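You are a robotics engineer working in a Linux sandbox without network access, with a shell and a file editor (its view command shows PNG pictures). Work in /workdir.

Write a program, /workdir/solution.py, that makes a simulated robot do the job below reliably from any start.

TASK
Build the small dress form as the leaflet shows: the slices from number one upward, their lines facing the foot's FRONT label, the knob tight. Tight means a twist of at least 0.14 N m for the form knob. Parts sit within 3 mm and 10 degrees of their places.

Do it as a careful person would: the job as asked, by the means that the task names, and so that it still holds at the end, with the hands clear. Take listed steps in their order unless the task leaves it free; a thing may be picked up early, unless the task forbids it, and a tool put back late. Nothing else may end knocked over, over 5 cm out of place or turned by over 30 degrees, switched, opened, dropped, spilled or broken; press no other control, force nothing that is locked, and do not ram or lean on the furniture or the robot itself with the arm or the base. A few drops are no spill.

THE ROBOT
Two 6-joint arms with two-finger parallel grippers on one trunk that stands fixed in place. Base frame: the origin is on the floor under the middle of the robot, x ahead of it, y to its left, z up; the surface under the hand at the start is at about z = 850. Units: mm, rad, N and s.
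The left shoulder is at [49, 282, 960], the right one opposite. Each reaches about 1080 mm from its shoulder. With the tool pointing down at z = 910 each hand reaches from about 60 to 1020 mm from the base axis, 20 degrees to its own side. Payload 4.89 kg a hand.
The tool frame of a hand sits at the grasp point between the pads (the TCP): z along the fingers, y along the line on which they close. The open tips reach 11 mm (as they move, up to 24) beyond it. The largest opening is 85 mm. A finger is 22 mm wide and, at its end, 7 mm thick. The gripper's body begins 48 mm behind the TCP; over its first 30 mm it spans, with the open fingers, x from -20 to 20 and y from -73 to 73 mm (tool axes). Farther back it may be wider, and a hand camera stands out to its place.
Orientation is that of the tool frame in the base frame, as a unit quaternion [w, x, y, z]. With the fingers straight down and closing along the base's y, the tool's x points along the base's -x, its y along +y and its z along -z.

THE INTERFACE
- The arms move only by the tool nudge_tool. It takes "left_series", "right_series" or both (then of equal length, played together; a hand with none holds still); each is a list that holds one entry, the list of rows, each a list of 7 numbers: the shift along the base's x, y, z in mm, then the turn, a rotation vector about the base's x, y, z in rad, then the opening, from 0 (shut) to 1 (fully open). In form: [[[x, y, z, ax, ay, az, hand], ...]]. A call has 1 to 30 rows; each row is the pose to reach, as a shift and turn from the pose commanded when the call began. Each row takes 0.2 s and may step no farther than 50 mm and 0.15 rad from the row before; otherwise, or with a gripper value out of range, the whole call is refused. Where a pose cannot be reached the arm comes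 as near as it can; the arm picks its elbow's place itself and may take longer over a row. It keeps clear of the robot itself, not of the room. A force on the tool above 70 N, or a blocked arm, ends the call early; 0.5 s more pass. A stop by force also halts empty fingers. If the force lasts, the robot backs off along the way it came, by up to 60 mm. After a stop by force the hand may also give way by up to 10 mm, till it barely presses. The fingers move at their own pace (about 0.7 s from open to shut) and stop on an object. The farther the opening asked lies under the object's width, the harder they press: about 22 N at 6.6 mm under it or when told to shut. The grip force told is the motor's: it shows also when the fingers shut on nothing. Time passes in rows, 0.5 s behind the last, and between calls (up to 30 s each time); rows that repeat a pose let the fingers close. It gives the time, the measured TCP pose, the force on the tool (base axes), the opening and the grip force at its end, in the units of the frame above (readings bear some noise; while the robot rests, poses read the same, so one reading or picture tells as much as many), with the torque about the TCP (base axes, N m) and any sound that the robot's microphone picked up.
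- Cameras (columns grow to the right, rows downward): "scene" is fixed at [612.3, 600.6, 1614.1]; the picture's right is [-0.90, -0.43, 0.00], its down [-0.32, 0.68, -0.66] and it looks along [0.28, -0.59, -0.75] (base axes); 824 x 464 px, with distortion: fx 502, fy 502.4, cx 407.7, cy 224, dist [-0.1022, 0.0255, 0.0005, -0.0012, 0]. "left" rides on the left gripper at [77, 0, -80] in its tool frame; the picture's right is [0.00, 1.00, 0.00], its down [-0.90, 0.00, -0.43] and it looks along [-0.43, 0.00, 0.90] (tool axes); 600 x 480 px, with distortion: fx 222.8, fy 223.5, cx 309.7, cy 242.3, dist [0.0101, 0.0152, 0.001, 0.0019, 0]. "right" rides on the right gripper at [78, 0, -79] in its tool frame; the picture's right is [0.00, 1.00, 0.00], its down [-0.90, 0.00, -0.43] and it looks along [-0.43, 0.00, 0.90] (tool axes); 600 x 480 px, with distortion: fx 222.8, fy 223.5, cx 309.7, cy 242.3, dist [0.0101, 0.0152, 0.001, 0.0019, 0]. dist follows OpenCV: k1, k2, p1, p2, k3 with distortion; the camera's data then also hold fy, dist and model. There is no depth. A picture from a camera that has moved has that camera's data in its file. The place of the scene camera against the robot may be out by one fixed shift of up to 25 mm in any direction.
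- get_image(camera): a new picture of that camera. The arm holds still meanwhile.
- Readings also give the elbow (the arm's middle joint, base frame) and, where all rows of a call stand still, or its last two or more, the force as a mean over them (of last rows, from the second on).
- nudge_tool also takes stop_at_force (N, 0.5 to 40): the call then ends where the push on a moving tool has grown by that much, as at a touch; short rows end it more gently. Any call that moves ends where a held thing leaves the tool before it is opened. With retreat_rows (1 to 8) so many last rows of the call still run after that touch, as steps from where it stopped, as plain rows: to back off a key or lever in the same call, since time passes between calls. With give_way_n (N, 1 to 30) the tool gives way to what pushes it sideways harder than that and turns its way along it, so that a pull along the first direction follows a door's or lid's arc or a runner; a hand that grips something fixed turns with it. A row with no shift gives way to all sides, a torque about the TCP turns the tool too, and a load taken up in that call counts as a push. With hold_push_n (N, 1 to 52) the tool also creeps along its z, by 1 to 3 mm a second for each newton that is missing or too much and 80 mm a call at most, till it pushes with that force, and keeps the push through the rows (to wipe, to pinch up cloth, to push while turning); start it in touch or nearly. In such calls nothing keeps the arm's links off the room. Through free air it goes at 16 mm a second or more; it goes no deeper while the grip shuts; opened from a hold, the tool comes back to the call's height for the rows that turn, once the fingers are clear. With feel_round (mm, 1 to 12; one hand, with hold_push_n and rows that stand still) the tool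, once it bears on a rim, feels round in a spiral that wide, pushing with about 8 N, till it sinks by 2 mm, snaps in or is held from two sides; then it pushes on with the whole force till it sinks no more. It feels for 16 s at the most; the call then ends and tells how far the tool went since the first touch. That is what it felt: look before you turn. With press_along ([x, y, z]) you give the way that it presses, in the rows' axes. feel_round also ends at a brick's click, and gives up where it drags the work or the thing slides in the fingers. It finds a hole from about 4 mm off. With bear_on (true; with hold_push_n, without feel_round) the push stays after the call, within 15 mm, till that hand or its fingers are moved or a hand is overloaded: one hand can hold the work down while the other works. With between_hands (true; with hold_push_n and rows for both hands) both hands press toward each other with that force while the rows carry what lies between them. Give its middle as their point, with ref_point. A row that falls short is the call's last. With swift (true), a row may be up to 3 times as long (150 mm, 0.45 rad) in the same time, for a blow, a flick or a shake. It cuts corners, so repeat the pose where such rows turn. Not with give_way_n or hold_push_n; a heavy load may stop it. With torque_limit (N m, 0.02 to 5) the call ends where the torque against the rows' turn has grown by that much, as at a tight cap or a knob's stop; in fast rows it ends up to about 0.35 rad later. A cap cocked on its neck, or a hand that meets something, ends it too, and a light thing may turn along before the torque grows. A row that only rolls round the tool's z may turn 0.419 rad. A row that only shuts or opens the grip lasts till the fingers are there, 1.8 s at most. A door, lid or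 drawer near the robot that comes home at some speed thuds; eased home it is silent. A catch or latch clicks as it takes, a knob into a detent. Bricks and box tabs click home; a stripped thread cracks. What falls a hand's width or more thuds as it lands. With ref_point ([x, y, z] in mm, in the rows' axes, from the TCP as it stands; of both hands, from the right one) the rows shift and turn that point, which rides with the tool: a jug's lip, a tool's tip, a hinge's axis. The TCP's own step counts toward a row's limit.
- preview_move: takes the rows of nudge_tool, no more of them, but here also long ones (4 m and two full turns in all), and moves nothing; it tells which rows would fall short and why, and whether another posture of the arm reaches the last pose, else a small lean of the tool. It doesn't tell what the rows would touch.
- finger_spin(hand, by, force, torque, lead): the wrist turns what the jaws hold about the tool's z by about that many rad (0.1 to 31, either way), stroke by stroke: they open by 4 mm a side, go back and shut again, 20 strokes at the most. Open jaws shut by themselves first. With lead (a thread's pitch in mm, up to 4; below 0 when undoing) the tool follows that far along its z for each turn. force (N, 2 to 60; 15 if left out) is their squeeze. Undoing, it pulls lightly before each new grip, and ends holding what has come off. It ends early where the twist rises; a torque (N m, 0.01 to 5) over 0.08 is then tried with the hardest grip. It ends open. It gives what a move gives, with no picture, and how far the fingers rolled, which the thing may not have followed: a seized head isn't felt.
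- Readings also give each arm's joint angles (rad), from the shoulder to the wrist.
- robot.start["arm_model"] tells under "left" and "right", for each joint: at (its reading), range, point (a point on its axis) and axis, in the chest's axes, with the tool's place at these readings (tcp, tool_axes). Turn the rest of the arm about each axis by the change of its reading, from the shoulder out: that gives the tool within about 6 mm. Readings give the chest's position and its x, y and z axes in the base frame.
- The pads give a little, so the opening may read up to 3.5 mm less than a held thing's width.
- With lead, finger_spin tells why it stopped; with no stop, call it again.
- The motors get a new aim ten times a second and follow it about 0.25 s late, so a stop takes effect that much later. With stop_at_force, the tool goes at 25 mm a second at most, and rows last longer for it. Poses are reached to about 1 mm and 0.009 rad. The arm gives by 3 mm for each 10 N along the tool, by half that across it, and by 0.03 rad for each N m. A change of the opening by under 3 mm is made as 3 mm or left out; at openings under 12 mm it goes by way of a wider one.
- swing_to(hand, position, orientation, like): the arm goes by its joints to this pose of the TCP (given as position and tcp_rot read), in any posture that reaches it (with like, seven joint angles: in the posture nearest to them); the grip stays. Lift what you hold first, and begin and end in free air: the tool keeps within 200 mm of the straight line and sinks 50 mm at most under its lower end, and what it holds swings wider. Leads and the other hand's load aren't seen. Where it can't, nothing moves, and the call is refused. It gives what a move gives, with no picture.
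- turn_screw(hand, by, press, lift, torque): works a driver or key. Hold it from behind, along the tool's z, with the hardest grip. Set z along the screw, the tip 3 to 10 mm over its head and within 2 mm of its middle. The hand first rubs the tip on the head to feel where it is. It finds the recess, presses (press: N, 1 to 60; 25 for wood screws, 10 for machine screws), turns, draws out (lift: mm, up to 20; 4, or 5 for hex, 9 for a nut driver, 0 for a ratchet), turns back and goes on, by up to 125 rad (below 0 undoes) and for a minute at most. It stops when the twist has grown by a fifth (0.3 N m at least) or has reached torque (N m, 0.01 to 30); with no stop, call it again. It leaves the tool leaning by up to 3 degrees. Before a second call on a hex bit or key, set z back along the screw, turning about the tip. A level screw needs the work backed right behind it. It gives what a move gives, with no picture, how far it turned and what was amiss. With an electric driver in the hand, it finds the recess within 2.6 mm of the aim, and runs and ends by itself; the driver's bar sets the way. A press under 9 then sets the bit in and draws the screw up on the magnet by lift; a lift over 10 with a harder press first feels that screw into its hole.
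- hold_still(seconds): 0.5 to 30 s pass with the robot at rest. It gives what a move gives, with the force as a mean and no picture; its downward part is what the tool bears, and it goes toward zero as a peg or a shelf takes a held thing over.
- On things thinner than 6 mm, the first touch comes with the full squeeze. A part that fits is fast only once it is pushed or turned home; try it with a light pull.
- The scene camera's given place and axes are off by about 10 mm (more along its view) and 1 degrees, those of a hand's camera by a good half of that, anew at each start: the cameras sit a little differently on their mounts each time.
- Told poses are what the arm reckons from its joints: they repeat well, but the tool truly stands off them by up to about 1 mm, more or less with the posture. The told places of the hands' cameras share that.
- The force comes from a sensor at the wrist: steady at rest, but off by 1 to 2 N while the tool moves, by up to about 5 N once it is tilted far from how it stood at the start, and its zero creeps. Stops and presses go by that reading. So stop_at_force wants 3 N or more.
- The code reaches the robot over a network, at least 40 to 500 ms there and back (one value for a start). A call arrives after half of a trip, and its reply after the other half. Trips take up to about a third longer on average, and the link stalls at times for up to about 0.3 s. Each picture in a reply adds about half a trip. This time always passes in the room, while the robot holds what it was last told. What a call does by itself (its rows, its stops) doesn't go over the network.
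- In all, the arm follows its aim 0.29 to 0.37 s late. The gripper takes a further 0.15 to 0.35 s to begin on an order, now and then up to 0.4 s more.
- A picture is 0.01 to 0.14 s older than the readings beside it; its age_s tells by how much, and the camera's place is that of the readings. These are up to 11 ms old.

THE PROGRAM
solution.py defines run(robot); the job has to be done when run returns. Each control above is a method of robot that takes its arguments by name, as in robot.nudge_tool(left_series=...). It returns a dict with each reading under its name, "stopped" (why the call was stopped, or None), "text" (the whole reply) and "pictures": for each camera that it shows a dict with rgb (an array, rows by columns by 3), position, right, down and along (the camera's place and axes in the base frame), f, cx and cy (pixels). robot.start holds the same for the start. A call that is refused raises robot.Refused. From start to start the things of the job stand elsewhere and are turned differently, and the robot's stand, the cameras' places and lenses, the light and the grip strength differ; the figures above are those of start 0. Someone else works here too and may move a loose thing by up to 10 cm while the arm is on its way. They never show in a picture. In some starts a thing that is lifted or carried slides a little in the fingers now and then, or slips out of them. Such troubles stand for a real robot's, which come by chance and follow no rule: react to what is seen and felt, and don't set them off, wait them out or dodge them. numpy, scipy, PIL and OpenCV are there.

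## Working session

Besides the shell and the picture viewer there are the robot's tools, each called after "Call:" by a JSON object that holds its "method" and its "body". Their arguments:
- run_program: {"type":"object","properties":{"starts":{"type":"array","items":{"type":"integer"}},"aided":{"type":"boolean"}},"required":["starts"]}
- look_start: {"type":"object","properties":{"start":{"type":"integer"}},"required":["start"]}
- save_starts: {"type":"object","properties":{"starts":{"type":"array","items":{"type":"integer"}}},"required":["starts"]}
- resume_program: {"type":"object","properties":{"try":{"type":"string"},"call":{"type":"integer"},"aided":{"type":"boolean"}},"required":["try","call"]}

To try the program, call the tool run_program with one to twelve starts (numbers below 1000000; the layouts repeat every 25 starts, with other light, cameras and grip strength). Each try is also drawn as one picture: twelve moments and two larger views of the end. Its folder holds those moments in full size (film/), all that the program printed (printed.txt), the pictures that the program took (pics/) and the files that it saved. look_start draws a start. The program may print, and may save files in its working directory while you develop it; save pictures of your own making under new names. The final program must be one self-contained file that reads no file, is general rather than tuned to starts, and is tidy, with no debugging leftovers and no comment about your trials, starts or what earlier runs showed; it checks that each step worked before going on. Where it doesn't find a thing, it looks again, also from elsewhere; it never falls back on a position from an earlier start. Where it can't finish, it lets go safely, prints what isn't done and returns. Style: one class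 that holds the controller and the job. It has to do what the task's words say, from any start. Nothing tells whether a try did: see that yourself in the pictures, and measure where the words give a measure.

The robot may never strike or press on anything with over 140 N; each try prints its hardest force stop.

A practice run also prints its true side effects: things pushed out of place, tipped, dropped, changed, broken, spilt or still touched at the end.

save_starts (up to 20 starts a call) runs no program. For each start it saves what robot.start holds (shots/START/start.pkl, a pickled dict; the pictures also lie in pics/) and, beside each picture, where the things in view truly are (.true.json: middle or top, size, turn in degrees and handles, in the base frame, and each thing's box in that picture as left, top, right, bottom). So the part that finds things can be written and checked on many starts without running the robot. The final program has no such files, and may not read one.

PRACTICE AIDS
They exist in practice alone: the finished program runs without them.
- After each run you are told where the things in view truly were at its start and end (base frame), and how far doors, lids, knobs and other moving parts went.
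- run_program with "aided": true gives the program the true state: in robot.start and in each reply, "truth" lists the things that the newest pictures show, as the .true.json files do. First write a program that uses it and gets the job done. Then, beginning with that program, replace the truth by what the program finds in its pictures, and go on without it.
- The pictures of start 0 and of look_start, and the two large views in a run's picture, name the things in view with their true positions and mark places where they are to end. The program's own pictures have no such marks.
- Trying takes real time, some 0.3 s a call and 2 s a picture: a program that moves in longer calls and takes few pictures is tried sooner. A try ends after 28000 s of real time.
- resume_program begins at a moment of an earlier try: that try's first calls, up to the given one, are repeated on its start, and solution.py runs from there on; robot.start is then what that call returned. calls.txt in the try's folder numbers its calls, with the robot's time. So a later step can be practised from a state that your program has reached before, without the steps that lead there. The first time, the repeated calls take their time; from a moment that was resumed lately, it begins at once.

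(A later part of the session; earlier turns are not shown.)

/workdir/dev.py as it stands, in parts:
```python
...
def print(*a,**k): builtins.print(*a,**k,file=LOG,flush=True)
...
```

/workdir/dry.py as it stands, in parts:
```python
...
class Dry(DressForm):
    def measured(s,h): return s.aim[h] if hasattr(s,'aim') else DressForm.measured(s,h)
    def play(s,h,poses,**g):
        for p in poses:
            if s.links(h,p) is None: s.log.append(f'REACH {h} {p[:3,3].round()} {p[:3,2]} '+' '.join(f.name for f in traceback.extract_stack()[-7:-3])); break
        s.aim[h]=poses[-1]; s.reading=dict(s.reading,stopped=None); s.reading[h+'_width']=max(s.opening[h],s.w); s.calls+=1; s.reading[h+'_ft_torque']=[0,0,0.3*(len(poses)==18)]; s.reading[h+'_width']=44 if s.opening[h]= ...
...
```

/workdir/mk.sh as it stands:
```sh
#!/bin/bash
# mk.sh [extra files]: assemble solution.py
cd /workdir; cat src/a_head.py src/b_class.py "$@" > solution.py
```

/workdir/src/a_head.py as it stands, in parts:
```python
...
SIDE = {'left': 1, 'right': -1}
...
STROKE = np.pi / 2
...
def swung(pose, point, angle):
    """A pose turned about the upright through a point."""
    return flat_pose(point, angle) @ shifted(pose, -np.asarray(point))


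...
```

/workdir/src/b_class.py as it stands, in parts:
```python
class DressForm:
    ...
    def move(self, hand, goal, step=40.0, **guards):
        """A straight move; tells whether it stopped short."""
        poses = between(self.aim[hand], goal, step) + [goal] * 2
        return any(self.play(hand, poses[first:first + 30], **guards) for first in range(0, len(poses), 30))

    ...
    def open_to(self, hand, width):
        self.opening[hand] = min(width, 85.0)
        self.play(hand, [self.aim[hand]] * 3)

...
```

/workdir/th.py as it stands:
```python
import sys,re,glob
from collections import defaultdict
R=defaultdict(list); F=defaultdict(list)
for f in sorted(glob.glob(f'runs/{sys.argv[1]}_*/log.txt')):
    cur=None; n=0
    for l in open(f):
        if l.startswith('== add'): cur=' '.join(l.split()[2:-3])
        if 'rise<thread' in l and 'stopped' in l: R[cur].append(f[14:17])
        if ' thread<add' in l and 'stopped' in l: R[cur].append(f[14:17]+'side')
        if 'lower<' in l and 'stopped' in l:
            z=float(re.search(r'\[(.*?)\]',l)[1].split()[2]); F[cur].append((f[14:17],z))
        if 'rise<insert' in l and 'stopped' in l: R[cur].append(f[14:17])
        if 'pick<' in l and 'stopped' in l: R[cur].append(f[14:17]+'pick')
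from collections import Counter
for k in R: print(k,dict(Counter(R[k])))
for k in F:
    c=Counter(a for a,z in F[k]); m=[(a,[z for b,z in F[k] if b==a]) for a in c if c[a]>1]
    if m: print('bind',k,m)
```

Call:
{"method": "run_program", "body": {"starts": [151,154,158,161,168,150,153,155,157,160,162,163]}}

```text
start 151: the program ran to its end; ended at 1551 s after 629 calls; force stops 0; side effects: none; picture: runs/030_start151/film.png
truly, at the start (base frame, mm): form pole middle [729.0, -85.0, 875.0], turned 0.0 degrees; form stem middle [989.0, 69.0, 860.0], turned -81.0 degrees; hem plate middle [721.0, 107.0, 864.0], turned -1.0 degrees; black cork slice middle [821.0, -338.0, 865.0], turned -90.0 degrees; purple cork slice middle [911.0, 178.0, 865.0], turned -90.0 degrees; blue cork slice middle [822.0, -454.0, 865.0], turned -90.0 degrees; teal cork slice middle [926.0, 297.0, 865.0], turned 28.0 degrees; green cork slice middle [821.0, -232.0, 865.0], turned -54.0 degrees; yellow cork slice middle [730.0, 178.0, 865.0], turned -90.0 degrees; orange cork slice middle [748.0, -429.0, 865.0], turned 75.0 degrees; red cork slice middle [730.0, 294.0, 865.0], turned -90.0 degrees; pink cork slice middle [903.0, -454.0, 865.0], turned -90.0 degrees; beige cork slice middle [817.0, 178.0, 865.0], turned -90.0 degrees; grey cork slice middle [732.0, -338.0, 865.0], turned -90.0 degrees; cream cork slice middle [834.0, 291.0, 865.0], turned -74.0 degrees; white cork slice middle [903.0, -367.0, 865.0], turned 35.0 degrees
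truly, at the end (base frame, mm): form pole middle [854.0, -80.0, 1001.0], turned 88.0 degrees; hem plate middle [854.0, -80.0, 918.0], turned 90.0 degrees; black cork slice middle [855.0, -80.0, 929.0], turned -91.0 degrees; purple cork slice middle [857.0, -80.0, 942.0], turned -91.0 degrees; blue cork slice middle [856.0, -80.0, 955.0], turned -91.0 degrees; teal cork slice middle [855.0, -80.0, 968.0], turned -91.0 degrees; green cork slice middle [853.0, -80.0, 981.0], turned -90.0 degrees; yellow cork slice middle [853.0, -80.0, 994.0], turned -91.0 degrees; orange cork slice middle [853.0, -80.0, 1007.0], turned -91.0 degrees; red cork slice middle [853.0, -80.0, 1020.0], turned -91.0 degrees; pink cork slice middle [850.0, -80.0, 1032.0], turned -91.0 degrees; beige cork slice middle [852.0, -80.0, 1045.0], turned -91.0 degrees; grey cork slice middle [855.0, -80.0, 1058.0], turned -91.0 degrees; cream cork slice middle [856.0, -80.0, 1071.0], turned -91.0 degrees; white cork slice middle [855.0, -80.0, 1084.0], turned -91.0 degrees; form neck middle [855.0, -80.0, 1098.0], turned 89.0 degrees
the fingers missed the neck
the dress form is built
calls 629 real 5249 built 19

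start 154: the program ran to its end; ended at 1438 s after 623 calls; force stops 0; side effects: none; picture: runs/030_start154/film.png
truly, at the start (base frame, mm): form pole middle [679.0, -36.0, 875.0], turned 0.0 degrees; form stem middle [893.0, 133.0, 869.0], turned 164.0 degrees; hem plate middle [669.0, 92.0, 864.0], turned -174.0 degrees; black cork slice middle [771.0, -288.0, 865.0], turned -90.0 degrees; purple cork slice middle [861.0, 228.0, 865.0], turned -90.0 degrees; blue cork slice middle [772.0, -404.0, 865.0], turned -90.0 degrees; teal cork slice middle [858.0, 344.0, 865.0], turned -90.0 degrees; green cork slice middle [769.0, -172.0, 865.0], turned -90.0 degrees; yellow cork slice middle [680.0, 228.0, 865.0], turned -90.0 degrees; orange cork slice middle [680.0, -404.0, 865.0], turned -90.0 degrees; red cork slice middle [693.0, 354.0, 865.0], turned 164.0 degrees; pink cork slice middle [853.0, -404.0, 865.0], turned -90.0 degrees; beige cork slice middle [767.0, 228.0, 865.0], turned -90.0 degrees; grey cork slice middle [682.0, -288.0, 865.0], turned -90.0 degrees; cream cork slice middle [771.0, 344.0, 865.0], turned -90.0 degrees; white cork slice middle [858.0, -288.0, 865.0], turned -90.0 degrees
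truly, at the end (base frame, mm): form pole middle [807.0, -29.0, 1001.0], turned 88.0 degrees; form stem middle [806.0, -29.0, 903.0], turned 90.0 degrees; hem plate middle [806.0, -29.0, 918.0], turned 90.0 degrees; black cork slice middle [808.0, -29.0, 929.0], turned -90.0 degrees; purple cork slice middle [809.0, -29.0, 942.0], turned -90.0 degrees; blue cork slice middle [809.0, -29.0, 955.0], turned -90.0 degrees; teal cork slice middle [807.0, -29.0, 968.0], turned -90.0 degrees; green cork slice middle [806.0, -29.0, 981.0], turned -90.0 degrees; yellow cork slice middle [805.0, -29.0, 994.0], turned -89.0 degrees; orange cork slice middle [806.0, -29.0, 1007.0], turned -91.0 degrees; red cork slice middle [805.0, -29.0, 1020.0], turned -91.0 degrees; pink cork slice middle [802.0, -29.0, 1032.0], turned -91.0 degrees; beige cork slice middle [804.0, -29.0, 1045.0], turned -91.0 degrees; grey cork slice middle [807.0, -29.0, 1058.0], turned -91.0 degrees; cream cork slice middle [809.0, -29.0, 1071.0], turned -91.0 degrees; white cork slice middle [808.0, -29.0, 1084.0], turned -91.0 degrees
the dress form is built
calls 623 real 5341 built 19

start 158: the program ran to its end; ended at 1573 s after 689 calls; force stops 0; side effects: none; picture: runs/030_start158/film.png
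truly, at the start (base frame, mm): form pole middle [729.0, -136.0, 875.0], turned 0.0 degrees; form stem middle [939.0, 47.0, 869.0], turned 62.0 degrees; hem plate middle [849.0, 44.0, 864.0], turned -177.0 degrees; black cork slice middle [821.0, -388.0, 865.0], turned -90.0 degrees; purple cork slice middle [911.0, 128.0, 865.0], turned -90.0 degrees; blue cork slice middle [822.0, -504.0, 865.0], turned -90.0 degrees; teal cork slice middle [908.0, 244.0, 865.0], turned -90.0 degrees; green cork slice middle [819.0, -272.0, 865.0], turned -90.0 degrees; yellow cork slice middle [723.0, 123.0, 865.0], turned 118.0 degrees; orange cork slice middle [730.0, -504.0, 865.0], turned -90.0 degrees; red cork slice middle [730.0, 244.0, 865.0], turned -90.0 degrees; pink cork slice middle [903.0, -504.0, 865.0], turned -90.0 degrees; beige cork slice middle [817.0, 128.0, 865.0], turned -90.0 degrees; grey cork slice middle [726.0, -401.0, 865.0], turned 7.0 degrees; cream cork slice middle [822.0, 261.0, 865.0], turned -173.0 degrees; white cork slice middle [897.0, -402.0, 865.0], turned -47.0 degrees
truly, at the end (base frame, mm): form pole middle [855.0, -129.0, 1001.0], turned 90.0 degrees; hem plate middle [854.0, -129.0, 918.0], turned 89.0 degrees; black cork slice middle [855.0, -130.0, 929.0], turned -91.0 degrees; purple cork slice middle [857.0, -129.0, 942.0], turned -91.0 degrees; blue cork slice middle [856.0, -130.0, 955.0], turned -91.0 degrees; teal cork slice middle [855.0, -129.0, 968.0], turned -90.0 degrees; green cork slice middle [853.0, -129.0, 981.0], turned -89.0 degrees; yellow cork slice middle [853.0, -129.0, 994.0], turned -90.0 degrees; orange cork slice middle [853.0, -129.0, 1007.0], turned -90.0 degrees; red cork slice middle [853.0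, -129.0, 1020.0], turned -90.0 degrees; pink cork slice middle [850.0, -129.0, 1032.0], turned -90.0 degrees; beige cork slice middle [852.0, -129.0, 1045.0], turned -90.0 degrees; grey cork slice middle [855.0, -129.0, 1058.0], turned -90.0 degrees; cream cork slice middle [856.0, -129.0, 1071.0], turned -90.0 degrees; white cork slice middle [856.0, -129.0, 1084.0], turned -90.0 degrees; form neck middle [855.0, -129.0, 1098.0], turned 90.0 degrees
the dress form is built
calls 689 real 4916 built 19

start 161: the program ran to its end; ended at 1370 s after 597 calls; force stops 0; side effects: none; picture: runs/030_start161/film.png
truly, at the start (base frame, mm): form pole middle [679.0, -36.0, 875.0], turned 0.0 degrees; form stem middle [917.0, 96.0, 860.0], turned 165.0 degrees; hem plate middle [686.0, 405.0, 863.0], turned -83.0 degrees; black cork slice middle [771.0, -288.0, 865.0], turned -90.0 degrees; purple cork slice middle [861.0, 228.0, 865.0], turned -90.0 degrees; blue cork slice middle [772.0, -404.0, 865.0], turned -90.0 degrees; teal cork slice middle [858.0, 344.0, 865.0], turned -90.0 degrees; green cork slice middle [769.0, -172.0, 865.0], turned -90.0 degrees; yellow cork slice middle [680.0, 228.0, 865.0], turned -90.0 degrees; orange cork slice middle [680.0, -404.0, 865.0], turned -90.0 degrees; red cork slice middle [678.0, 322.0, 865.0], turned -2.0 degrees; pink cork slice middle [860.0, -390.0, 865.0], turned -132.0 degrees; beige cork slice middle [767.0, 228.0, 865.0], turned -90.0 degrees; grey cork slice middle [669.0, -274.0, 865.0], turned 75.0 degrees; cream cork slice middle [771.0, 344.0, 865.0], turned -90.0 degrees; white cork slice middle [858.0, -288.0, 865.0], turned -90.0 degrees
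truly, at the end (base frame, mm): form pole middle [805.0, -30.0, 1001.0], turned 90.0 degrees; form stem middle [754.0, 67.0, 872.0], turned 137.0 degrees; hem plate middle [686.0, 405.0, 863.0], turned -83.0 degrees; black cork slice middle [771.0, -288.0, 865.0], turned -90.0 degrees; purple cork slice middle [861.0, 228.0, 865.0], turned -90.0 degrees; blue cork slice middle [772.0, -404.0, 865.0], turned -90.0 degrees; teal cork slice middle [858.0, 344.0, 865.0], turned -90.0 degrees; green cork slice middle [769.0, -172.0, 865.0], turned -90.0 degrees; yellow cork slice middle [680.0, 228.0, 865.0], turned -90.0 degrees; orange cork slice middle [680.0, -404.0, 865.0], turned -90.0 degrees; red cork slice middle [678.0, 322.0, 865.0], turned -2.0 degrees; pink cork slice middle [860.0, -390.0, 865.0], turned -132.0 degrees; beige cork slice middle [767.0, 228.0, 865.0], turned -90.0 degrees; grey cork slice middle [669.0, -274.0, 865.0], turned 75.0 degrees; cream cork slice middle [771.0, 344.0, 865.0], turned -90.0 degrees; white cork slice middle [858.0, -288.0, 865.0], turned -90.0 degrees
the pole lies where no hand can take it
the stem slipped out of the fingers
the stem would not go over the pole
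the stem would not go over the pole
the stem would not go over the pole
the stem would not go over the pole
not done: stem, hem plate, slice 1, slice 2, slice 3, slice 4, slice 5, slice 6, slice 7, slice 8, slice 9, slice 10, slice 11, slice 12, slice 13, neck, neck cap, knob, tightening the knob
calls 597 real 2169 built 1

start 168: the program ran to its end; ended at 1541 s after 661 calls; force stops 0; side effects: none; picture: runs/030_start168/film.png
truly, at the start (base frame, mm): form pole middle [729.0, -86.0, 875.0], turned 0.0 degrees; form stem middle [996.0, 133.0, 860.0], turned -128.0 degrees; hem plate middle [736.0, -92.0, 864.0], turned 157.0 degrees; black cork slice middle [824.0, -326.0, 865.0], turned -172.0 degrees; purple cork slice middle [911.0, 178.0, 865.0], turned -90.0 degrees; blue cork slice middle [822.0, -454.0, 865.0], turned -90.0 degrees; teal cork slice middle [908.0, 294.0, 865.0], turned -90.0 degrees; green cork slice middle [822.0, -233.0, 865.0], turned 92.0 degrees; yellow cork slice middle [730.0, 178.0, 865.0], turned -90.0 degrees; orange cork slice middle [730.0, -454.0, 865.0], turned -90.0 degrees; red cork slice middle [730.0, 294.0, 865.0], turned -90.0 degrees; pink cork slice middle [903.0, -454.0, 865.0], turned -90.0 degrees; beige cork slice middle [817.0, 178.0, 865.0], turned -90.0 degrees; grey cork slice middle [732.0, -338.0, 865.0], turned -90.0 degrees; cream cork slice middle [821.0, 294.0, 865.0], turned -90.0 degrees; white cork slice middle [908.0, -338.0, 865.0], turned -90.0 degrees
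truly, at the end (base frame, mm): form pole middle [855.0, -80.0, 1001.0], turned 88.0 degrees; hem plate middle [855.0, -79.0, 918.0], turned -90.0 degrees; black cork slice middle [856.0, -80.0, 929.0], turned -91.0 degrees; purple cork slice middle [858.0, -80.0, 942.0], turned -91.0 degrees; blue cork slice middle [857.0, -80.0, 955.0], turned -91.0 degrees; teal cork slice middle [856.0, -80.0, 968.0], turned -91.0 degrees; green cork slice middle [854.0, -79.0, 981.0], turned -90.0 degrees; yellow cork slice middle [854.0, -79.0, 994.0], turned -91.0 degrees; orange cork slice middle [854.0, -79.0, 1007.0], turned -91.0 degrees; red cork slice middle [853.0, -79.0, 1020.0], turned -91.0 degrees; pink cork slice middle [851.0, -79.0, 1032.0], turned -91.0 degrees; beige cork slice middle [853.0, -79.0, 1045.0], turned -91.0 degrees; grey cork slice middle [856.0, -79.0, 1058.0], turned -91.0 degrees; cream cork slice middle [857.0, -79.0, 1071.0], turned -91.0 degrees; white cork slice middle [856.0, -79.0, 1084.0], turned -91.0 degrees; form neck middle [856.0, -79.0, 1098.0], turned 89.0 degrees
the dress form is built
calls 661 real 5190 built 19

start 150: the program ran to its end; ended at 1622 s after 644 calls; force stops 0; side effects: none; picture: runs/030_start150/film.png
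truly, at the start (base frame, mm): form pole middle [729.0, -86.0, 875.0], turned 0.0 degrees; form stem middle [1005.0, 30.0, 860.0], turned -168.0 degrees; hem plate middle [692.0, 99.0, 864.0], turned -180.0 degrees; black cork slice middle [821.0, -338.0, 865.0], turned -90.0 degrees; purple cork slice middle [911.0, 178.0, 865.0], turned -90.0 degrees; blue cork slice middle [822.0, -454.0, 865.0], turned -90.0 degrees; teal cork slice middle [908.0, 277.0, 865.0], turned 22.0 degrees; green cork slice middle [819.0, -222.0, 865.0], turned -90.0 degrees; yellow cork slice middle [713.0, 182.0, 865.0], turned 175.0 degrees; orange cork slice middle [730.0, -454.0, 865.0], turned -90.0 degrees; red cork slice middle [730.0, 294.0, 865.0], turned -90.0 degrees; pink cork slice middle [903.0, -454.0, 865.0], turned -90.0 degrees; beige cork slice middle [817.0, 178.0, 865.0], turned -90.0 degrees; grey cork slice middle [733.0, -321.0, 865.0], turned -76.0 degrees; cream cork slice middle [821.0, 294.0, 865.0], turned -90.0 degrees; white cork slice middle [908.0, -338.0, 865.0], turned -90.0 degrees
truly, at the end (base frame, mm): form pole middle [855.0, -80.0, 1001.0], turned 88.0 degrees; hem plate middle [855.0, -79.0, 918.0], turned -90.0 degrees; black cork slice middle [856.0, -79.0, 929.0], turned -90.0 degrees; purple cork slice middle [858.0, -79.0, 942.0], turned -90.0 degrees; blue cork slice middle [857.0, -79.0, 955.0], turned -90.0 degrees; teal cork slice middle [855.0, -80.0, 968.0], turned -91.0 degrees; green cork slice middle [854.0, -79.0, 981.0], turned -90.0 degrees; yellow cork slice middle [853.0, -79.0, 994.0], turned -91.0 degrees; orange cork slice middle [854.0, -79.0, 1007.0], turned -91.0 degrees; red cork slice middle [853.0, -79.0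, 1020.0], turned -91.0 degrees; pink cork slice middle [851.0, -79.0, 1032.0], turned -91.0 degrees; beige cork slice middle [853.0, -79.0, 1045.0], turned -91.0 degrees; grey cork slice middle [856.0, -79.0, 1058.0], turned -91.0 degrees; cream cork slice middle [857.0, -79.0, 1071.0], turned -91.0 degrees; white cork slice middle [856.0, -79.0, 1084.0], turned -91.0 degrees; form neck middle [856.0, -79.0, 1098.0], turned -91.0 degrees
the fingers missed the hem plate
the dress form is built
calls 644 real 5222 built 19

start 153: the program ran to its end; ended at 1469 s after 634 calls; force stops 0; side effects: none; picture: runs/030_start153/film.png
truly, at the start (base frame, mm): form pole middle [679.0, 14.0, 875.0], turned 0.0 degrees; form stem middle [922.0, 121.0, 860.0], turned -126.0 degrees; hem plate middle [728.0, 153.0, 864.0], turned 5.0 degrees; black cork slice middle [771.0, -238.0, 865.0], turned -90.0 degrees; purple cork slice middle [861.0, 278.0, 865.0], turned -90.0 degrees; blue cork slice middle [772.0, -354.0, 865.0], turned -90.0 degrees; teal cork slice middle [858.0, 394.0, 865.0], turned -90.0 degrees; green cork slice middle [759.0, -146.0, 865.0], turned 19.0 degrees; yellow cork slice middle [680.0, 278.0, 865.0], turned -90.0 degrees; orange cork slice middle [663.0, -344.0, 865.0], turned -117.0 degrees; red cork slice middle [680.0, 394.0, 865.0], turned -90.0 degrees; pink cork slice middle [853.0, -354.0, 865.0], turned -90.0 degrees; beige cork slice middle [767.0, 278.0, 865.0], turned -90.0 degrees; grey cork slice middle [682.0, -238.0, 865.0], turned -90.0 degrees; cream cork slice middle [771.0, 394.0, 865.0], turned -90.0 degrees; white cork slice middle [858.0, -238.0, 865.0], turned -90.0 degrees
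truly, at the end (base frame, mm): form pole middle [805.0, 21.0, 1001.0], turned 87.0 degrees; form stem middle [805.0, 20.0, 903.0], turned 90.0 degrees; hem plate middle [805.0, 20.0, 918.0], turned 90.0 degrees; black cork slice middle [806.0, 20.0, 929.0], turned -90.0 degrees; purple cork slice middle [808.0, 20.0, 942.0], turned -92.0 degrees; blue cork slice middle [807.0, 20.0, 955.0], turned -93.0 degrees; teal cork slice middle [806.0, 20.0, 968.0], turned -93.0 degrees; green cork slice middle [804.0, 21.0, 981.0], turned -91.0 degrees; yellow cork slice middle [804.0, 21.0, 994.0], turned -92.0 degrees; orange cork slice middle [804.0, 21.0, 1007.0], turned -92.0 degrees; red cork slice middle [803.0, 21.0, 1020.0], turned -92.0 degrees; pink cork slice middle [801.0, 21.0, 1032.0], turned -92.0 degrees; beige cork slice middle [802.0, 21.0, 1045.0], turned -92.0 degrees; grey cork slice middle [805.0, 21.0, 1058.0], turned -93.0 degrees; cream cork slice middle [806.0, 21.0, 1071.0], turned -93.0 degrees; white cork slice middle [806.0, 21.0, 1084.0], turned -93.0 degrees
the pole slipped out of the fingers
the dress form is built
calls 634 real 4788 built 19

start 155: the program ran to its end; ended at 1634 s after 670 calls; force stops 0; side effects: none; picture: runs/030_start155/film.png
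truly, at the start (base frame, mm): form pole middle [729.0, 14.0, 875.0], turned 0.0 degrees; form stem middle [971.0, 147.0, 860.0], turned -6.0 degrees; hem plate middle [738.0, 164.0, 864.0], turned -105.0 degrees; black cork slice middle [821.0, -238.0, 865.0], turned -90.0 degrees; purple cork slice middle [911.0, 278.0, 865.0], turned -90.0 degrees; blue cork slice middle [822.0, -354.0, 865.0], turned -90.0 degrees; teal cork slice middle [908.0, 394.0, 865.0], turned -90.0 degrees; green cork slice middle [810.0, -157.0, 865.0], turned 178.0 degrees; yellow cork slice middle [750.0, 270.0, 865.0], turned 95.0 degrees; orange cork slice middle [730.0, -354.0, 865.0], turned -90.0 degrees; red cork slice middle [730.0, 394.0, 865.0], turned -90.0 degrees; pink cork slice middle [898.0, -350.0, 865.0], turned 89.0 degrees; beige cork slice middle [817.0, 278.0, 865.0], turned -90.0 degrees; grey cork slice middle [732.0, -238.0, 865.0], turned -90.0 degrees; cream cork slice middle [821.0, 394.0, 865.0], turned -90.0 degrees; white cork slice middle [915.0, -265.0, 865.0], turned 24.0 degrees
truly, at the end (base frame, mm): form pole middle [854.0, 21.0, 1001.0], turned 87.0 degrees; form stem middle [854.0, 20.0, 903.0], turned -91.0 degrees; hem plate middle [854.0, 20.0, 918.0], turned -91.0 degrees; black cork slice middle [855.0, 20.0, 929.0], turned -91.0 degrees; purple cork slice middle [856.0, 20.0, 942.0], turned -91.0 degrees; blue cork slice middle [856.0, 20.0, 955.0], turned -91.0 degrees; teal cork slice middle [854.0, 20.0, 968.0], turned -91.0 degrees; green cork slice middle [853.0, 21.0, 981.0], turned -91.0 degrees; yellow cork slice middle [853.0, 21.0, 994.0], turned -92.0 degrees; orange cork slice middle [853.0, 21.0, 1007.0], turned -92.0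 degrees; red cork slice middle [853.0, 21.0, 1020.0], turned -92.0 degrees; pink cork slice middle [850.0, 21.0, 1032.0], turned -93.0 degrees; beige cork slice middle [852.0, 21.0, 1045.0], turned -93.0 degrees; grey cork slice middle [855.0, 21.0, 1058.0], turned -93.0 degrees; cream cork slice middle [856.0, 21.0, 1071.0], turned -93.0 degrees; white cork slice middle [855.0, 21.0, 1084.0], turned -93.0 degrees
the neck lies where no hand can take it
the dress form is built
calls 670 real 6226 built 19

start 157: the program ran to its end; ended at 2692 s after 1138 calls; force stops 0; side effects: none; picture: runs/030_start157/film.png
truly, at the start (base frame, mm): form pole middle [679.0, 14.0, 875.0], turned 0.0 degrees; form stem middle [845.0, 199.0, 869.0], turned -75.0 degrees; hem plate middle [682.0, 173.0, 864.0], turned 127.0 degrees; black cork slice middle [775.0, -246.0, 865.0], turned 44.0 degrees; purple cork slice middle [868.0, 261.0, 865.0], turned -2.0 degrees; blue cork slice middle [772.0, -354.0, 865.0], turned -90.0 degrees; teal cork slice middle [858.0, 394.0, 865.0], turned -90.0 degrees; green cork slice middle [761.0, -147.0, 865.0], turned -2.0 degrees; yellow cork slice middle [680.0, 278.0, 865.0], turned -90.0 degrees; orange cork slice middle [680.0, -354.0, 865.0], turned -90.0 degrees; red cork slice middle [680.0, 394.0, 865.0], turned -90.0 degrees; pink cork slice middle [853.0, -354.0, 865.0], turned -90.0 degrees; beige cork slice middle [767.0, 278.0, 865.0], turned -90.0 degrees; grey cork slice middle [682.0, -238.0, 865.0], turned -90.0 degrees; cream cork slice middle [768.0, 423.0, 865.0], turned 149.0 degrees; white cork slice middle [858.0, -238.0, 865.0], turned -90.0 degrees
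truly, at the end (base frame, mm): form pole middle [804.0, 21.0, 1001.0], turned 88.0 degrees; form stem middle [805.0, 21.0, 903.0], turned 90.0 degrees; hem plate middle [804.0, 21.0, 918.0], turned 90.0 degrees; black cork slice middle [805.0, 21.0, 929.0], turned -91.0 degrees; purple cork slice middle [807.0, 20.0, 942.0], turned -92.0 degrees; blue cork slice middle [806.0, 20.0, 955.0], turned -92.0 degrees; teal cork slice middle [805.0, 20.0, 968.0], turned -92.0 degrees; green cork slice middle [803.0, 21.0, 981.0], turned -90.0 degrees; yellow cork slice middle [803.0, 21.0, 994.0], turned -91.0 degrees; orange cork slice middle [803.0, 21.0, 1007.0], turned -91.0 degrees; red cork slice middle [803.0, 21.0, 1020.0], turned -91.0 degrees; pink cork slice middle [800.0, 21.0, 1032.0], turned -91.0 degrees; beige cork slice middle [802.0, 21.0, 1045.0], turned -91.0 degrees; grey cork slice middle [804.0, 21.0, 1058.0], turned -91.0 degrees; cream cork slice middle [806.0, 21.0, 1071.0], turned -91.0 degrees; white cork slice middle [805.0, 21.0, 1084.0], turned -91.0 degrees
the stem slipped out of the fingers
the stem would not go over the pole
the hem plate would not go over the pole
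the slice 2 slipped out of the fingers
the slice 6 slipped out of the fingers
the dress form is built
calls 1138 real 6754 built 19

start 160: the program ran to its end; ended at 2060 s after 799 calls; force stops 0; side effects: none; picture: runs/030_start160/film.png
truly, at the start (base frame, mm): form pole middle [679.0, -36.0, 875.0], turned 0.0 degrees; form stem middle [942.0, 93.0, 860.0], turned 61.0 degrees; hem plate middle [736.0, 99.0, 864.0], turned 153.0 degrees; black cork slice middle [771.0, -288.0, 865.0], turned -90.0 degrees; purple cork slice middle [861.0, 228.0, 865.0], turned -90.0 degrees; blue cork slice middle [772.0, -404.0, 865.0], turned -90.0 degrees; teal cork slice middle [858.0, 344.0, 865.0], turned -90.0 degrees; green cork slice middle [760.0, -155.0, 865.0], turned 114.0 degrees; yellow cork slice middle [680.0, 228.0, 865.0], turned -90.0 degrees; orange cork slice middle [666.0, -397.0, 865.0], turned 0.0 degrees; red cork slice middle [667.0, 325.0, 865.0], turned 93.0 degrees; pink cork slice middle [853.0, -404.0, 865.0], turned -90.0 degrees; beige cork slice middle [759.0, 232.0, 865.0], turned 85.0 degrees; grey cork slice middle [686.0, -269.0, 865.0], turned 96.0 degrees; cream cork slice middle [771.0, 344.0, 865.0], turned -90.0 degrees; white cork slice middle [858.0, -288.0, 865.0], turned -90.0 degrees
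truly, at the end (base frame, mm): form pole middle [805.0, -30.0, 1001.0], turned 88.0 degrees; form stem middle [805.0, -30.0, 903.0], turned 89.0 degrees; hem plate middle [805.0, -30.0, 918.0], turned -91.0 degrees; black cork slice middle [806.0, -30.0, 929.0], turned -92.0 degrees; purple cork slice middle [807.0, -30.0, 942.0], turned -92.0 degrees; blue cork slice middle [807.0, -30.0, 955.0], turned -91.0 degrees; teal cork slice middle [805.0, -30.0, 968.0], turned -91.0 degrees; green cork slice middle [804.0, -30.0, 981.0], turned -91.0 degrees; yellow cork slice middle [803.0, -29.0, 994.0], turned -91.0 degrees; orange cork slice middle [804.0, -29.0, 1007.0], turned -92.0 degrees; red cork slice middle [803.0, -29.0, 1020.0], turned -92.0 degrees; pink cork slice middle [801.0, -29.0, 1032.0], turned -92.0 degrees; beige cork slice middle [802.0, -29.0, 1045.0], turned -92.0 degrees; grey cork slice middle [805.0, -30.0, 1058.0], turned -92.0 degrees; cream cork slice middle [807.0, -29.0, 1071.0], turned -92.0 degrees; white cork slice middle [806.0, -29.0, 1084.0], turned -92.0 degrees
the fingers missed the neck
the fingers missed the neck
the fingers missed the neck
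the neck lies where no hand can take it
not done: tightening the knob
calls 799 real 7047 built 19

start 162: the program ran to its end; ended at 1557 s after 668 calls; force stops 0; side effects: none; picture: runs/030_start162/film.png
truly, at the start (base frame, mm): form pole middle [729.0, -86.0, 875.0], turned 0.0 degrees; form stem middle [973.0, 142.0, 860.0], turned 51.0 degrees; hem plate middle [718.0, 51.0, 864.0], turned -28.0 degrees; black cork slice middle [821.0, -338.0, 865.0], turned -90.0 degrees; purple cork slice middle [894.0, 179.0, 865.0], turned 92.0 degrees; blue cork slice middle [822.0, -454.0, 865.0], turned -90.0 degrees; teal cork slice middle [908.0, 294.0, 865.0], turned -90.0 degrees; green cork slice middle [819.0, -222.0, 865.0], turned -90.0 degrees; yellow cork slice middle [730.0, 178.0, 865.0], turned -90.0 degrees; orange cork slice middle [746.0, -439.0, 865.0], turned -68.0 degrees; red cork slice middle [730.0, 294.0, 865.0], turned -90.0 degrees; pink cork slice middle [903.0, -454.0, 865.0], turned -90.0 degrees; beige cork slice middle [817.0, 178.0, 865.0], turned -90.0 degrees; grey cork slice middle [732.0, -338.0, 865.0], turned -90.0 degrees; cream cork slice middle [821.0, 294.0, 865.0], turned -90.0 degrees; white cork slice middle [900.0, -314.0, 865.0], turned 48.0 degrees
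truly, at the end (base frame, mm): form pole middle [855.0, -79.0, 1001.0], turned 88.0 degrees; hem plate middle [855.0, -79.0, 918.0], turned 90.0 degrees; black cork slice middle [856.0, -79.0, 929.0], turned -91.0 degrees; purple cork slice middle [857.0, -79.0, 942.0], turned -91.0 degrees; blue cork slice middle [857.0, -79.0, 955.0], turned -91.0 degrees; teal cork slice middle [855.0, -79.0, 968.0], turned -91.0 degrees; green cork slice middle [854.0, -79.0, 981.0], turned -90.0 degrees; yellow cork slice middle [853.0, -79.0, 994.0], turned -90.0 degrees; orange cork slice middle [854.0, -79.0, 1007.0], turned -91.0 degrees; red cork slice middle [853.0, -79.0, 1020.0], turned -91.0 degrees; pink cork slice middle [851.0, -79.0, 1032.0], turned -91.0 degrees; beige cork slice middle [852.0, -79.0, 1045.0], turned -91.0 degrees; grey cork slice middle [856.0, -79.0, 1058.0], turned -91.0 degrees; cream cork slice middle [857.0, -79.0, 1071.0], turned -91.0 degrees; white cork slice middle [856.0, -79.0, 1084.0], turned -92.0 degrees; form neck middle [856.0, -79.0, 1098.0], turned -92.0 degrees
the dress form is built
calls 668 real 5095 built 19

start 163: the program ran to its end; ended at 1416 s after 515 calls; force stops 0; side effects: none; picture: runs/030_start163/film.png
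truly, at the start (base frame, mm): form pole middle [729.0, -36.0, 875.0], turned 0.0 degrees; form stem middle [986.0, 165.0, 860.0], turned 71.0 degrees; hem plate middle [788.0, 87.0, 864.0], turned 130.0 degrees; black cork slice middle [821.0, -288.0, 865.0], turned -90.0 degrees; purple cork slice middle [911.0, 228.0, 865.0], turned -90.0 degrees; blue cork slice middle [822.0, -404.0, 865.0], turned -90.0 degrees; teal cork slice middle [908.0, 344.0, 865.0], turned -90.0 degrees; green cork slice middle [801.0, -161.0, 865.0], turned -138.0 degrees; yellow cork slice middle [730.0, 228.0, 865.0], turned -90.0 degrees; orange cork slice middle [730.0, -404.0, 865.0], turned -90.0 degrees; red cork slice middle [731.0, 326.0, 865.0], turned -174.0 degrees; pink cork slice middle [903.0, -404.0, 865.0], turned -90.0 degrees; beige cork slice middle [817.0, 228.0, 865.0], turned -90.0 degrees; grey cork slice middle [715.0, -293.0, 865.0], turned 124.0 degrees; cream cork slice middle [821.0, 344.0, 865.0], turned -90.0 degrees; white cork slice middle [897.0, -307.0, 865.0], turned 41.0 degrees
truly, at the end (base frame, mm): form pole middle [855.0, -30.0, 1001.0], turned 90.0 degrees; hem plate middle [855.0, -30.0, 918.0], turned 90.0 degrees; black cork slice middle [856.0, -30.0, 929.0], turned -90.0 degrees; purple cork slice middle [858.0, -30.0, 942.0], turned -90.0 degrees; blue cork slice middle [857.0, -30.0, 955.0], turned -91.0 degrees; teal cork slice middle [856.0, -30.0, 968.0], turned -90.0 degrees; green cork slice middle [854.0, -29.0, 981.0], turned -89.0 degrees; yellow cork slice middle [854.0, -30.0, 994.0], turned -90.0 degrees; orange cork slice middle [854.0, -30.0, 1007.0], turned -89.0 degrees; red cork slice middle [854.0, -30.0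, 1020.0], turned -89.0 degrees; pink cork slice middle [851.0, -30.0, 1032.0], turned -89.0 degrees; beige cork slice middle [853.0, -30.0, 1045.0], turned -89.0 degrees; grey cork slice middle [856.0, -30.0, 1058.0], turned -89.0 degrees; cream cork slice middle [857.0, -30.0, 1071.0], turned -89.0 degrees; white cork slice middle [856.0, -30.0, 1084.0], turned -89.0 degrees; form neck middle [856.0, -30.0, 1098.0], turned -89.0 degrees
the dress form is built
calls 515 real 4767 built 19
```

```bash
cd /workdir; python3 kn.py 030_start151 030_start154 030_start158 030_start168 030_start150 030_start153 030_start155 030_start157 030_start160 030_start162 030_start163 2>&1 | cut -c1-400; cat kn.py; python3 th.py '030' | cut -c1-250
```

```text
151 hold43.7 <top 0.69 [ 853.6 -81.9 1125. ] off [-1.1 -1.1]> 1 4 -3 2 1 2 -3 1 3 -1 7 -3 6 -2 6 2 5 1 7 0 3 3 2 -2 37 29
154 hold43.5 <top 0.49 [ 810.8 -28.2 1125. ] off [4.2 0.7]> p p p p p p p p p p 0 -1 2 1 2 3 0 7 5 8 5 3 3 0 4 2 6 5 4 3 1 3 0 2 19 19
158 hold43.5 <top 0.58 [ 853.7 -129.1 1125. ] off [-0.8 -0.3]> 5 2 -1 3 1 4 0 2 5 2 3 2 3 0 4 3 3 2 3 3 1 -1 2 0 13 19 15
168 hold43.5 <top 0.68 [ 854.9 -78.8 1125. ] off [-0.5 0.8]> p 0 2 1 2 3 2 3 1 0 2 3 2 2 3 0 -2 0 -2 1 1 2 4 0 3 23 26
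150 hold43.5 <top 0.65 [ 855.9 -78.7 1125. ] off [0.3 1.2]> p 2 3 21 1 6 6 3 0 4 2 1 3 1 5 5 -2 1 0 5 5 5 0 3 -4 49 37
153 hold43.6 <top 0.51 [ 806.8 21.2 1125. ] off [ 1.2 -0.4]> p p p p p p p 2 -1 1 4 6 -3 -3 2 4 -3 3 -1 0 2 1 4 1 1 1 9 7 3 6 4 25 28
155 hold43.6 <top 0.64 [ 853.7 21.1 1125. ] off [-0.8 0.8]> -1 -1 -6 6 -5 8 -7 11 7 -1 -2 0 4 2 0 -3 4 6 2 8 -2 5 -7 5 2 12 11 14 10 18 8 10 11 6 11 10 6 13 15 14 15 18
157 hold43.7 <top 0.66 [ 803.9 23.1 1125. ] off [0.5 1.7]> p p p 6 6 3 0 4 0 1 -1 4 3 3 2 0 2 1 3 3 2 4 3 0 3 1 5 22 22
160 hold43.6 <top 0.73 [ 805.9 -29. 1125. ] off [1.4 1.1]> 5 0 5 4 -3 4 4 3 8 5 4 2 3 0 1 2 3 5 3 4 -1 1 1 1 13 12 12 10 12 14 5 15 14 8 19 13 11 7 13 15 10 12 9 10 10
162 hold43.5 <top 0.64 [ 853.8 -78.5 1125. ] off [-1.2 0.3]> p -1 7 1 1 4 0 4 1 3 2 5 1 0 -2 3 1 3 4 1 1 1 3 1 4 13 18 16
163 hold43.6 <top 0.61 [ 855.1 -29. 1125. ] off [-0.3 -0.1]> p 0 0 3 1 1 3 8 0 1 2 -2 2 -1 2 2 0 2 9 6 5 3 0 4 5 23 17
import sys,re
for s in sys.argv[1:]:
    L=open(f'runs/{s}/log.txt').read().split('\n')
    i=next((k for k,l in enumerate(L) if l.startswith('== add knob')),None)
    if i is None: continue
    out=[]; shut=None; pecks=0; base=None
    for l in L[i:]:
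        m=re.match(r'\s+#(\d+) (\d+)s (\S+) ([lr]) \[(.*?)\] F \[(.*?)\] T \[(.*?)\] w ([\d.]+) ?(.*)',l)
        if not m:
            if l.startswith(('RESULT','AGAIN','HOLD','!!')) or 'fit screw' in l or 'top' in l: out.append('<'+re.sub(' +',' ',l.strip())[:70]+'>')
            continue
        who=m[3]; tz=float(m[7].split(',')[2]); note=m[9]
        if who.startswith('rise<start_knob') and 'stopped' in note: out.append('p')
        elif who.startswith('open_to<hold_form'): out.append(f'hold{m[8]}')
        elif who.startswith('stroke'): shut=(tz,re.search(r'stopped in row (\d+)',note),m[8])
        elif who.startswith('open_to<stroke'): out.append(f'{round(100*(shut[0]-tz))}'+('S'+shut[1][1] if shut[1] else '')+(f'w{shut[2]}' if not 25<float(shut[2])<28 else ''))
        elif who.startswith('open_to<screw_down'): base=tz; out.append(f'[{round(100*tz)}]')
        elif who.startswith('screw_down<tighten') and float(m[8])<30: out.append(f'u{round(100*(tz-base))}')
        if re.search('heard|leant|reach',note): out.append('{'+note[:60]+'}')
    print(s[-3:],' '.join(out))
stem {'150': 2, '151': 1, '154': 3, '157': 8, '158': 3, '161': 24, '162': 1, '168': 2}
hem plate {'150pick': 1, '154': 1, '157': 9, '158': 2}
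neck {'151': 1}
pole {'153pick': 1}
slice 8 {'153pick': 1, '157': 2}
slice 6 {'154': 1, '157': 3, '157side': 1, '158': 2, '162': 2}
slice 10 {'154': 1, '157': 2, '162': 1}
slice 2 {'157': 2, '162': 2, '168': 2}
slice 4 {'157': 2}
slice 12 {'157': 2, '162': 2}
slice 1 {'168': 2}
```

```bash
cd /workdir && cat lg.sh; grep -n "TROUBLE\|^== \|plan\|found" runs/030_start161/log.txt | cut -c1-160 | head -60
```

```text
#!/bin/bash
# lg.sh dir from to
awk -v a=$2 -v b=$3 '{ if (match($0,/^  #[0-9]+/)) n=substr($0,4,RLENGTH-3)+0; if (n>=a && n<=b) print }' runs/$1/log.txt | sed -e 's/stopped in row \([0-9]*\) ([a-z]* hand): the force.*/STOP\1/' -e 's/<add<build//; s/<fetch<add//; s/<travel//; s/  */ /g' | grep -v ' pic ' | if [ -z "$4" ]; then sed 's/ T \[[^]]*\]//'; else cat; fi | cut -c1-200
1:== survey #0 real 0s
63:== add pole #40 real 387s
64:!! TROUBLE the pole lies where no hand can take it #40
65:== recover pole #40 real 387s
121:== add pole #74 real 501s
122:  plan pole right lean 30 open 28.00000000000003 final
145:== add stem #93 real 582s
146:  plan stem left lean 55 open 42.742619142794574 final
163:!! TROUBLE the stem slipped out of the fingers #107
164:== recover stem #107 real 630s
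230:== add stem #150 real 773s
231:  plan stem left lean -42 open 42.8 final
314:!! TROUBLE the stem would not go over the pole #213
315:== recover stem #213 real 969s
388:== add stem #262 real 1113s
389:  plan stem left lean -42 open 42.8 final
471:!! TROUBLE the stem would not go over the pole #324
472:== recover stem #324 real 1299s
545:== add stem #373 real 1442s
546:  plan stem left lean -42 open 42.8 final
628:!! TROUBLE the stem would not go over the pole #435
629:== recover stem #435 real 1634s
702:== add stem #484 real 1787s
703:  plan stem left lean -42 open 42.8 final
785:!! TROUBLE the stem would not go over the pole #546
786:== recover stem #546 real 1985s
```

```bash
cd /workdir && ls runs/030_start160 | grep -v state_ ; tail -3 runs/030_start160/calls.txt | cut -c1-300; n=$(grep -n "== hold_form" runs/030_start160/log.txt | head -1 | cut -d: -f1); tail -n +$n runs/030_start160/log.txt | sed -n '100,112p' | cut -c1-200; for s in 150 151 153 154 155 157 158 160 162 163 168; do grep -h "open_to<stroke" -B1 runs/030_start$s/log.txt | grep " stroke" | tail -1 | cut -c1-170; done
```

```text
calls.txt
film
film.png
fits.png
log.txt
pics
printed.txt
solution.py
797 2051.6 s nudge_tool
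798 2056.3 s nudge_tool
799 2060.0 s nudge_tool
  #746 1868s screw_down<tighten<add r [ 801.5  -39.3 1147.1] F [-1.9 -0.3  1. ] T [-0.11, -0.15, -0.16] w 41.6 
  #747 1873s stroke<screw_down<tighten r [ 795.5  -28.1 1146.9] F [-0.4 -0.2  0. ] T [0.0, -0.14, 0.11] w 26.7 
  #748 1875s open_to<stroke<screw_down r [ 795.5  -28.1 1146.9] F [-0.9 -0.1  0. ] T [-0.01, -0.1, -0.03] w 41.6 
  #749 1879s screw_down<tighten<add r [ 801.4  -39.  1147.1] F [-1.9 -0.3  1.1] T [-0.07, -0.16, -0.16] w 41.6 
  #750 1884s stroke<screw_down<tighten r [ 796.1  -27.7 1147. ] F [-0.2 -0.4 -0.7] T [-0.1, -0.15, 0.08] w 26.7 
  #751 1886s open_to<stroke<screw_down r [ 795.8  -27.6 1147.1] F [-0.4 -0.4 -0.3] T [0.04, -0.1, 0.03] w 41.6 
  #752 1890s screw_down<tighten<add r [ 801.1  -38.8 1146.7] F [-1.9 -0.1  0.8] T [-0.09, -0.13, -0.12] w 41.6 
  #753 1895s stroke<screw_down<tighten r [ 796.4  -27.7 1147.3] F [-0.3 -1.2 -0.3] T [-0.01, -0.16, 0.16] w 26.7 
  #754 1897s open_to<stroke<screw_down r [ 796.3  -27.7 1147.3] F [-0.7 -0.5 -0.3] T [0.02, -0.16, 0.01] w 41.6 
  #755 1902s screw_down<tighten<add r [ 800.9  -39.  1147.4] F [-1.8 -0.4  0.9] T [-0.07, -0.15, -0.13] w 41.6 
  #756 1906s stroke<screw_down<tighten r [ 796.1  -28.1 1147.3] F [-0.7 -0.9 -0.2] T [0.06, -0.16, 0.18] w 26.7 
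  #757 1909s open_to<stroke<screw_down r [ 796.1  -28.  1147.3] F [-0.7 -0.7 -0.4] T [0.03, -0.24, 0.04] w 41.6 
  #758 1913s screw_down<tighten<add r [ 800.9  -39.1 1146.9] F [-2.  -0.5  0.7] T [0.02, -0.18, -0.14] w 41.6 
  #636 1601s stroke<screw_down<tighten r [ 848.4  -77.1 1146.4] F [ 0.  -1.1  1.5] T [-0.06, -0.09, 0.43] w 26.8 
  #621 1531s stroke<screw_down<tighten r [ 848.   -76.6 1145. ] F [ 2.1 -0.8 -0.4] T [-0.22, -0.07, 0.15] w 26.6 
  #626 1450s stroke<screw_down<tighten r [ 797.5   25.2 1147. ] F [-0.7 -1.7  0. ] T [-0.14, -0.24, 0.22] w 26.8 
  #615 1419s stroke<screw_down<tighten r [ 798.4  -26.5 1147.3] F [0.5 1.3 0.4] T [-0.13, 0.04, 0.09] w 26.7 
  #662 1614s stroke<screw_down<tighten r [ 846.7   23.3 1146.4] F [-1.7  1.5 -0.6] T [-0.19, -0.25, 0.04] w 26.8 
  #1130 2671s stroke<screw_down<tighten r [ 794.6   23.4 1145.9] F [-2.4 -0.5 -0.7] T [0.01, -0.26, 0.44] w 26.9 
  #681 1553s stroke<screw_down<tighten r [ 846.5 -125.1 1145.7] F [ 0.5 -1.1  0.7] T [-0.12, 0.02, 0.16] w 26.7 
  #792 2040s stroke<screw_down<tighten r [ 795.8  -27.9 1147.1] F [-0.3 -0.1 -0.1] T [-0.02, -0.12, 0.11] w 26.7 
  #660 1537s stroke<screw_down<tighten r [ 846.5  -75.3 1147.1] F [ 1.3 -1.8  1.9] T [0.15, 0.13, 0.24] w 26.9 
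  #507 1394s stroke<screw_down<tighten r [ 847.6  -27.  1146.4] F [ 3.8 -4.3 -0.3] T [0.31, -0.08, 0.47] w 26.7 
  #653 1521s stroke<screw_down<tighten r [ 848.   -76.6 1146.7] F [ 2.5  0.4 -1.7] T [-0.22, 0.12, 0.09] w 26.7 
```

```bash
cd /workdir && ./lg.sh 030_start160 655 668 T; cat > src/x4.py <<'E'

class X(DressForm):
    def __init__(s, robot):
        s.robot, s.reading = robot, robot.start
        s.offset = {h: np.zeros(3) for h in SIDE}; s.aim = {h: s.measured(h) for h in SIDE}; s.grip = {h: None for h in SIDE}; s.opening = {'left': 0, 'right': 42}
    def tz(s): return round(s.reading['right_ft_torque'][2], 2)
    def still(s, n):
        out = []
        for _ in range(n): s.play('right', [s.aim['right']]); out.append(s.tz())
        return out
def run(robot):
    j = X(robot); h = 'right'; home = j.aim[h]
    axis = np.array([804.5, -30.1, 0]) + 0
    print('home', home[:3, 3], [k for k in robot.start if 'torque' in k or 'mean' in k])
    j.open_to(h, 0); print('grip', j.reading['right_grip_force'], j.reading['left_grip_force'], j.reading['right_width'], j.reading['text'][-300:])
    print('shut still', j.still(5))
    for n in (17, 12, 30):
        j.opening[h] = 0
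        j.play(h, [swung(home, axis, -a) for a in (0, *np.linspace(0, STROKE, n - (n == 30)))]); print('stroke', n, j.tz(), j.still(6), j.reading['right_grip_force'])
        j.open_to(h, 42); print('   open', j.tz(), j.still(5)); j.move(h, home)
    for w in (42, 0):
        res = []
        for lim in ((0.04, 0.07, 0.1, 0.13) if w else (0.1, 0.14, 0.18, 0.22, 0.26, 0.3, 0.35)):
            j.open_to(h, w)
            st = j.play(h, [swung(home, axis, -a) for a in np.linspace(0.03, 0.3, 10)], torque_limit=lim); res.append((lim, st, j.tz()))
            j.open_to(h, 42); j.move(h, home)
        print('limit', w, res)
E
./mk.sh src/x4.py
```

```text
 load None [ 804.6 -30.4 1166.7] moved [-0.2 -0.2 -1.2] turn [0. 0. 0.]
 #656 1543s go<start_knob<tighten r [ 800.5 -39.6 1170.5] F [-2. -0.7 0.8] T [-0.09, -0.18, -0.19] w 26.7 
 load None [ 804.4 -27.5 1166.6] moved [ 1.1 1.9 -0.8] turn [-0. 0. -0.]
 top 0.73 [ 805.9 -29. 1125. ] off [1.4 1.1]
 #658 1545s start_knob<tighten<add r [ 801.4 -40. 1165.2] F [-1.5 -1. 1.1] T [0.0, -0.1, -0.1] w 26.7 
 #659 1549s rise<start_knob<tighten r [ 801.6 -40.3 1155.4] F [-2.4 -1.1 1.2] T [-0.06, -0.15, -0.15] w 26.7 
 #660 1553s stroke<screw_down<tighten r [ 795.5 -26.2 1155.5] F [-0.7 -1.3 -0.2] T [0.05, -0.13, 0.09] w 26.7 
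 #661 1555s open_to<stroke<screw_down r [ 795.5 -26.3 1155.4] F [-1.2 -0.9 -0.2] T [0.06, -0.13, 0.04] w 41.6 
 #662 1559s screw_down<tighten<add r [ 802.8 -38.7 1147.3] F [-1.9 -0.6 1.1] T [-0.07, -0.14, -0.13] w 41.6 
 #663 1564s stroke<screw_down<tighten r [ 797.3 -27.2 1147.1] F [-1.4 -1. 0.2] T [0.04, -0.13, 0.06] w 26.4 
 #664 1566s open_to<stroke<screw_down r [ 797.3 -27.2 1147.1] F [-1.2 -0.6 0.2] T [0.08, -0.15, 0.06] w 41.6 
 #665 1571s screw_down<tighten<add r [ 802.1 -38.6 1147.5] F [-2.1 -0.7 1. ] T [-0.06, -0.17, -0.16] w 41.6 
 #666 1576s stroke<screw_down<tighten r [ 797.2 -27.8 1147.5] F [-0.9 -0.6 0. ] T [0.01, -0.19, 0.06] w 26.4 
 #667 1578s open_to<stroke<screw_down r [ 796.6 -27.4 1147.3] F [-1.2 -0.2 -0. ] T [0.01, -0.15, 0.01] w 41.6 
 #668 1582s screw_down<tighten<add r [ 802. -38.7 1146.8] F [-2.2 -0.7 1.1] T [-0.1, -0.15, -0.16] w 41.6 
```

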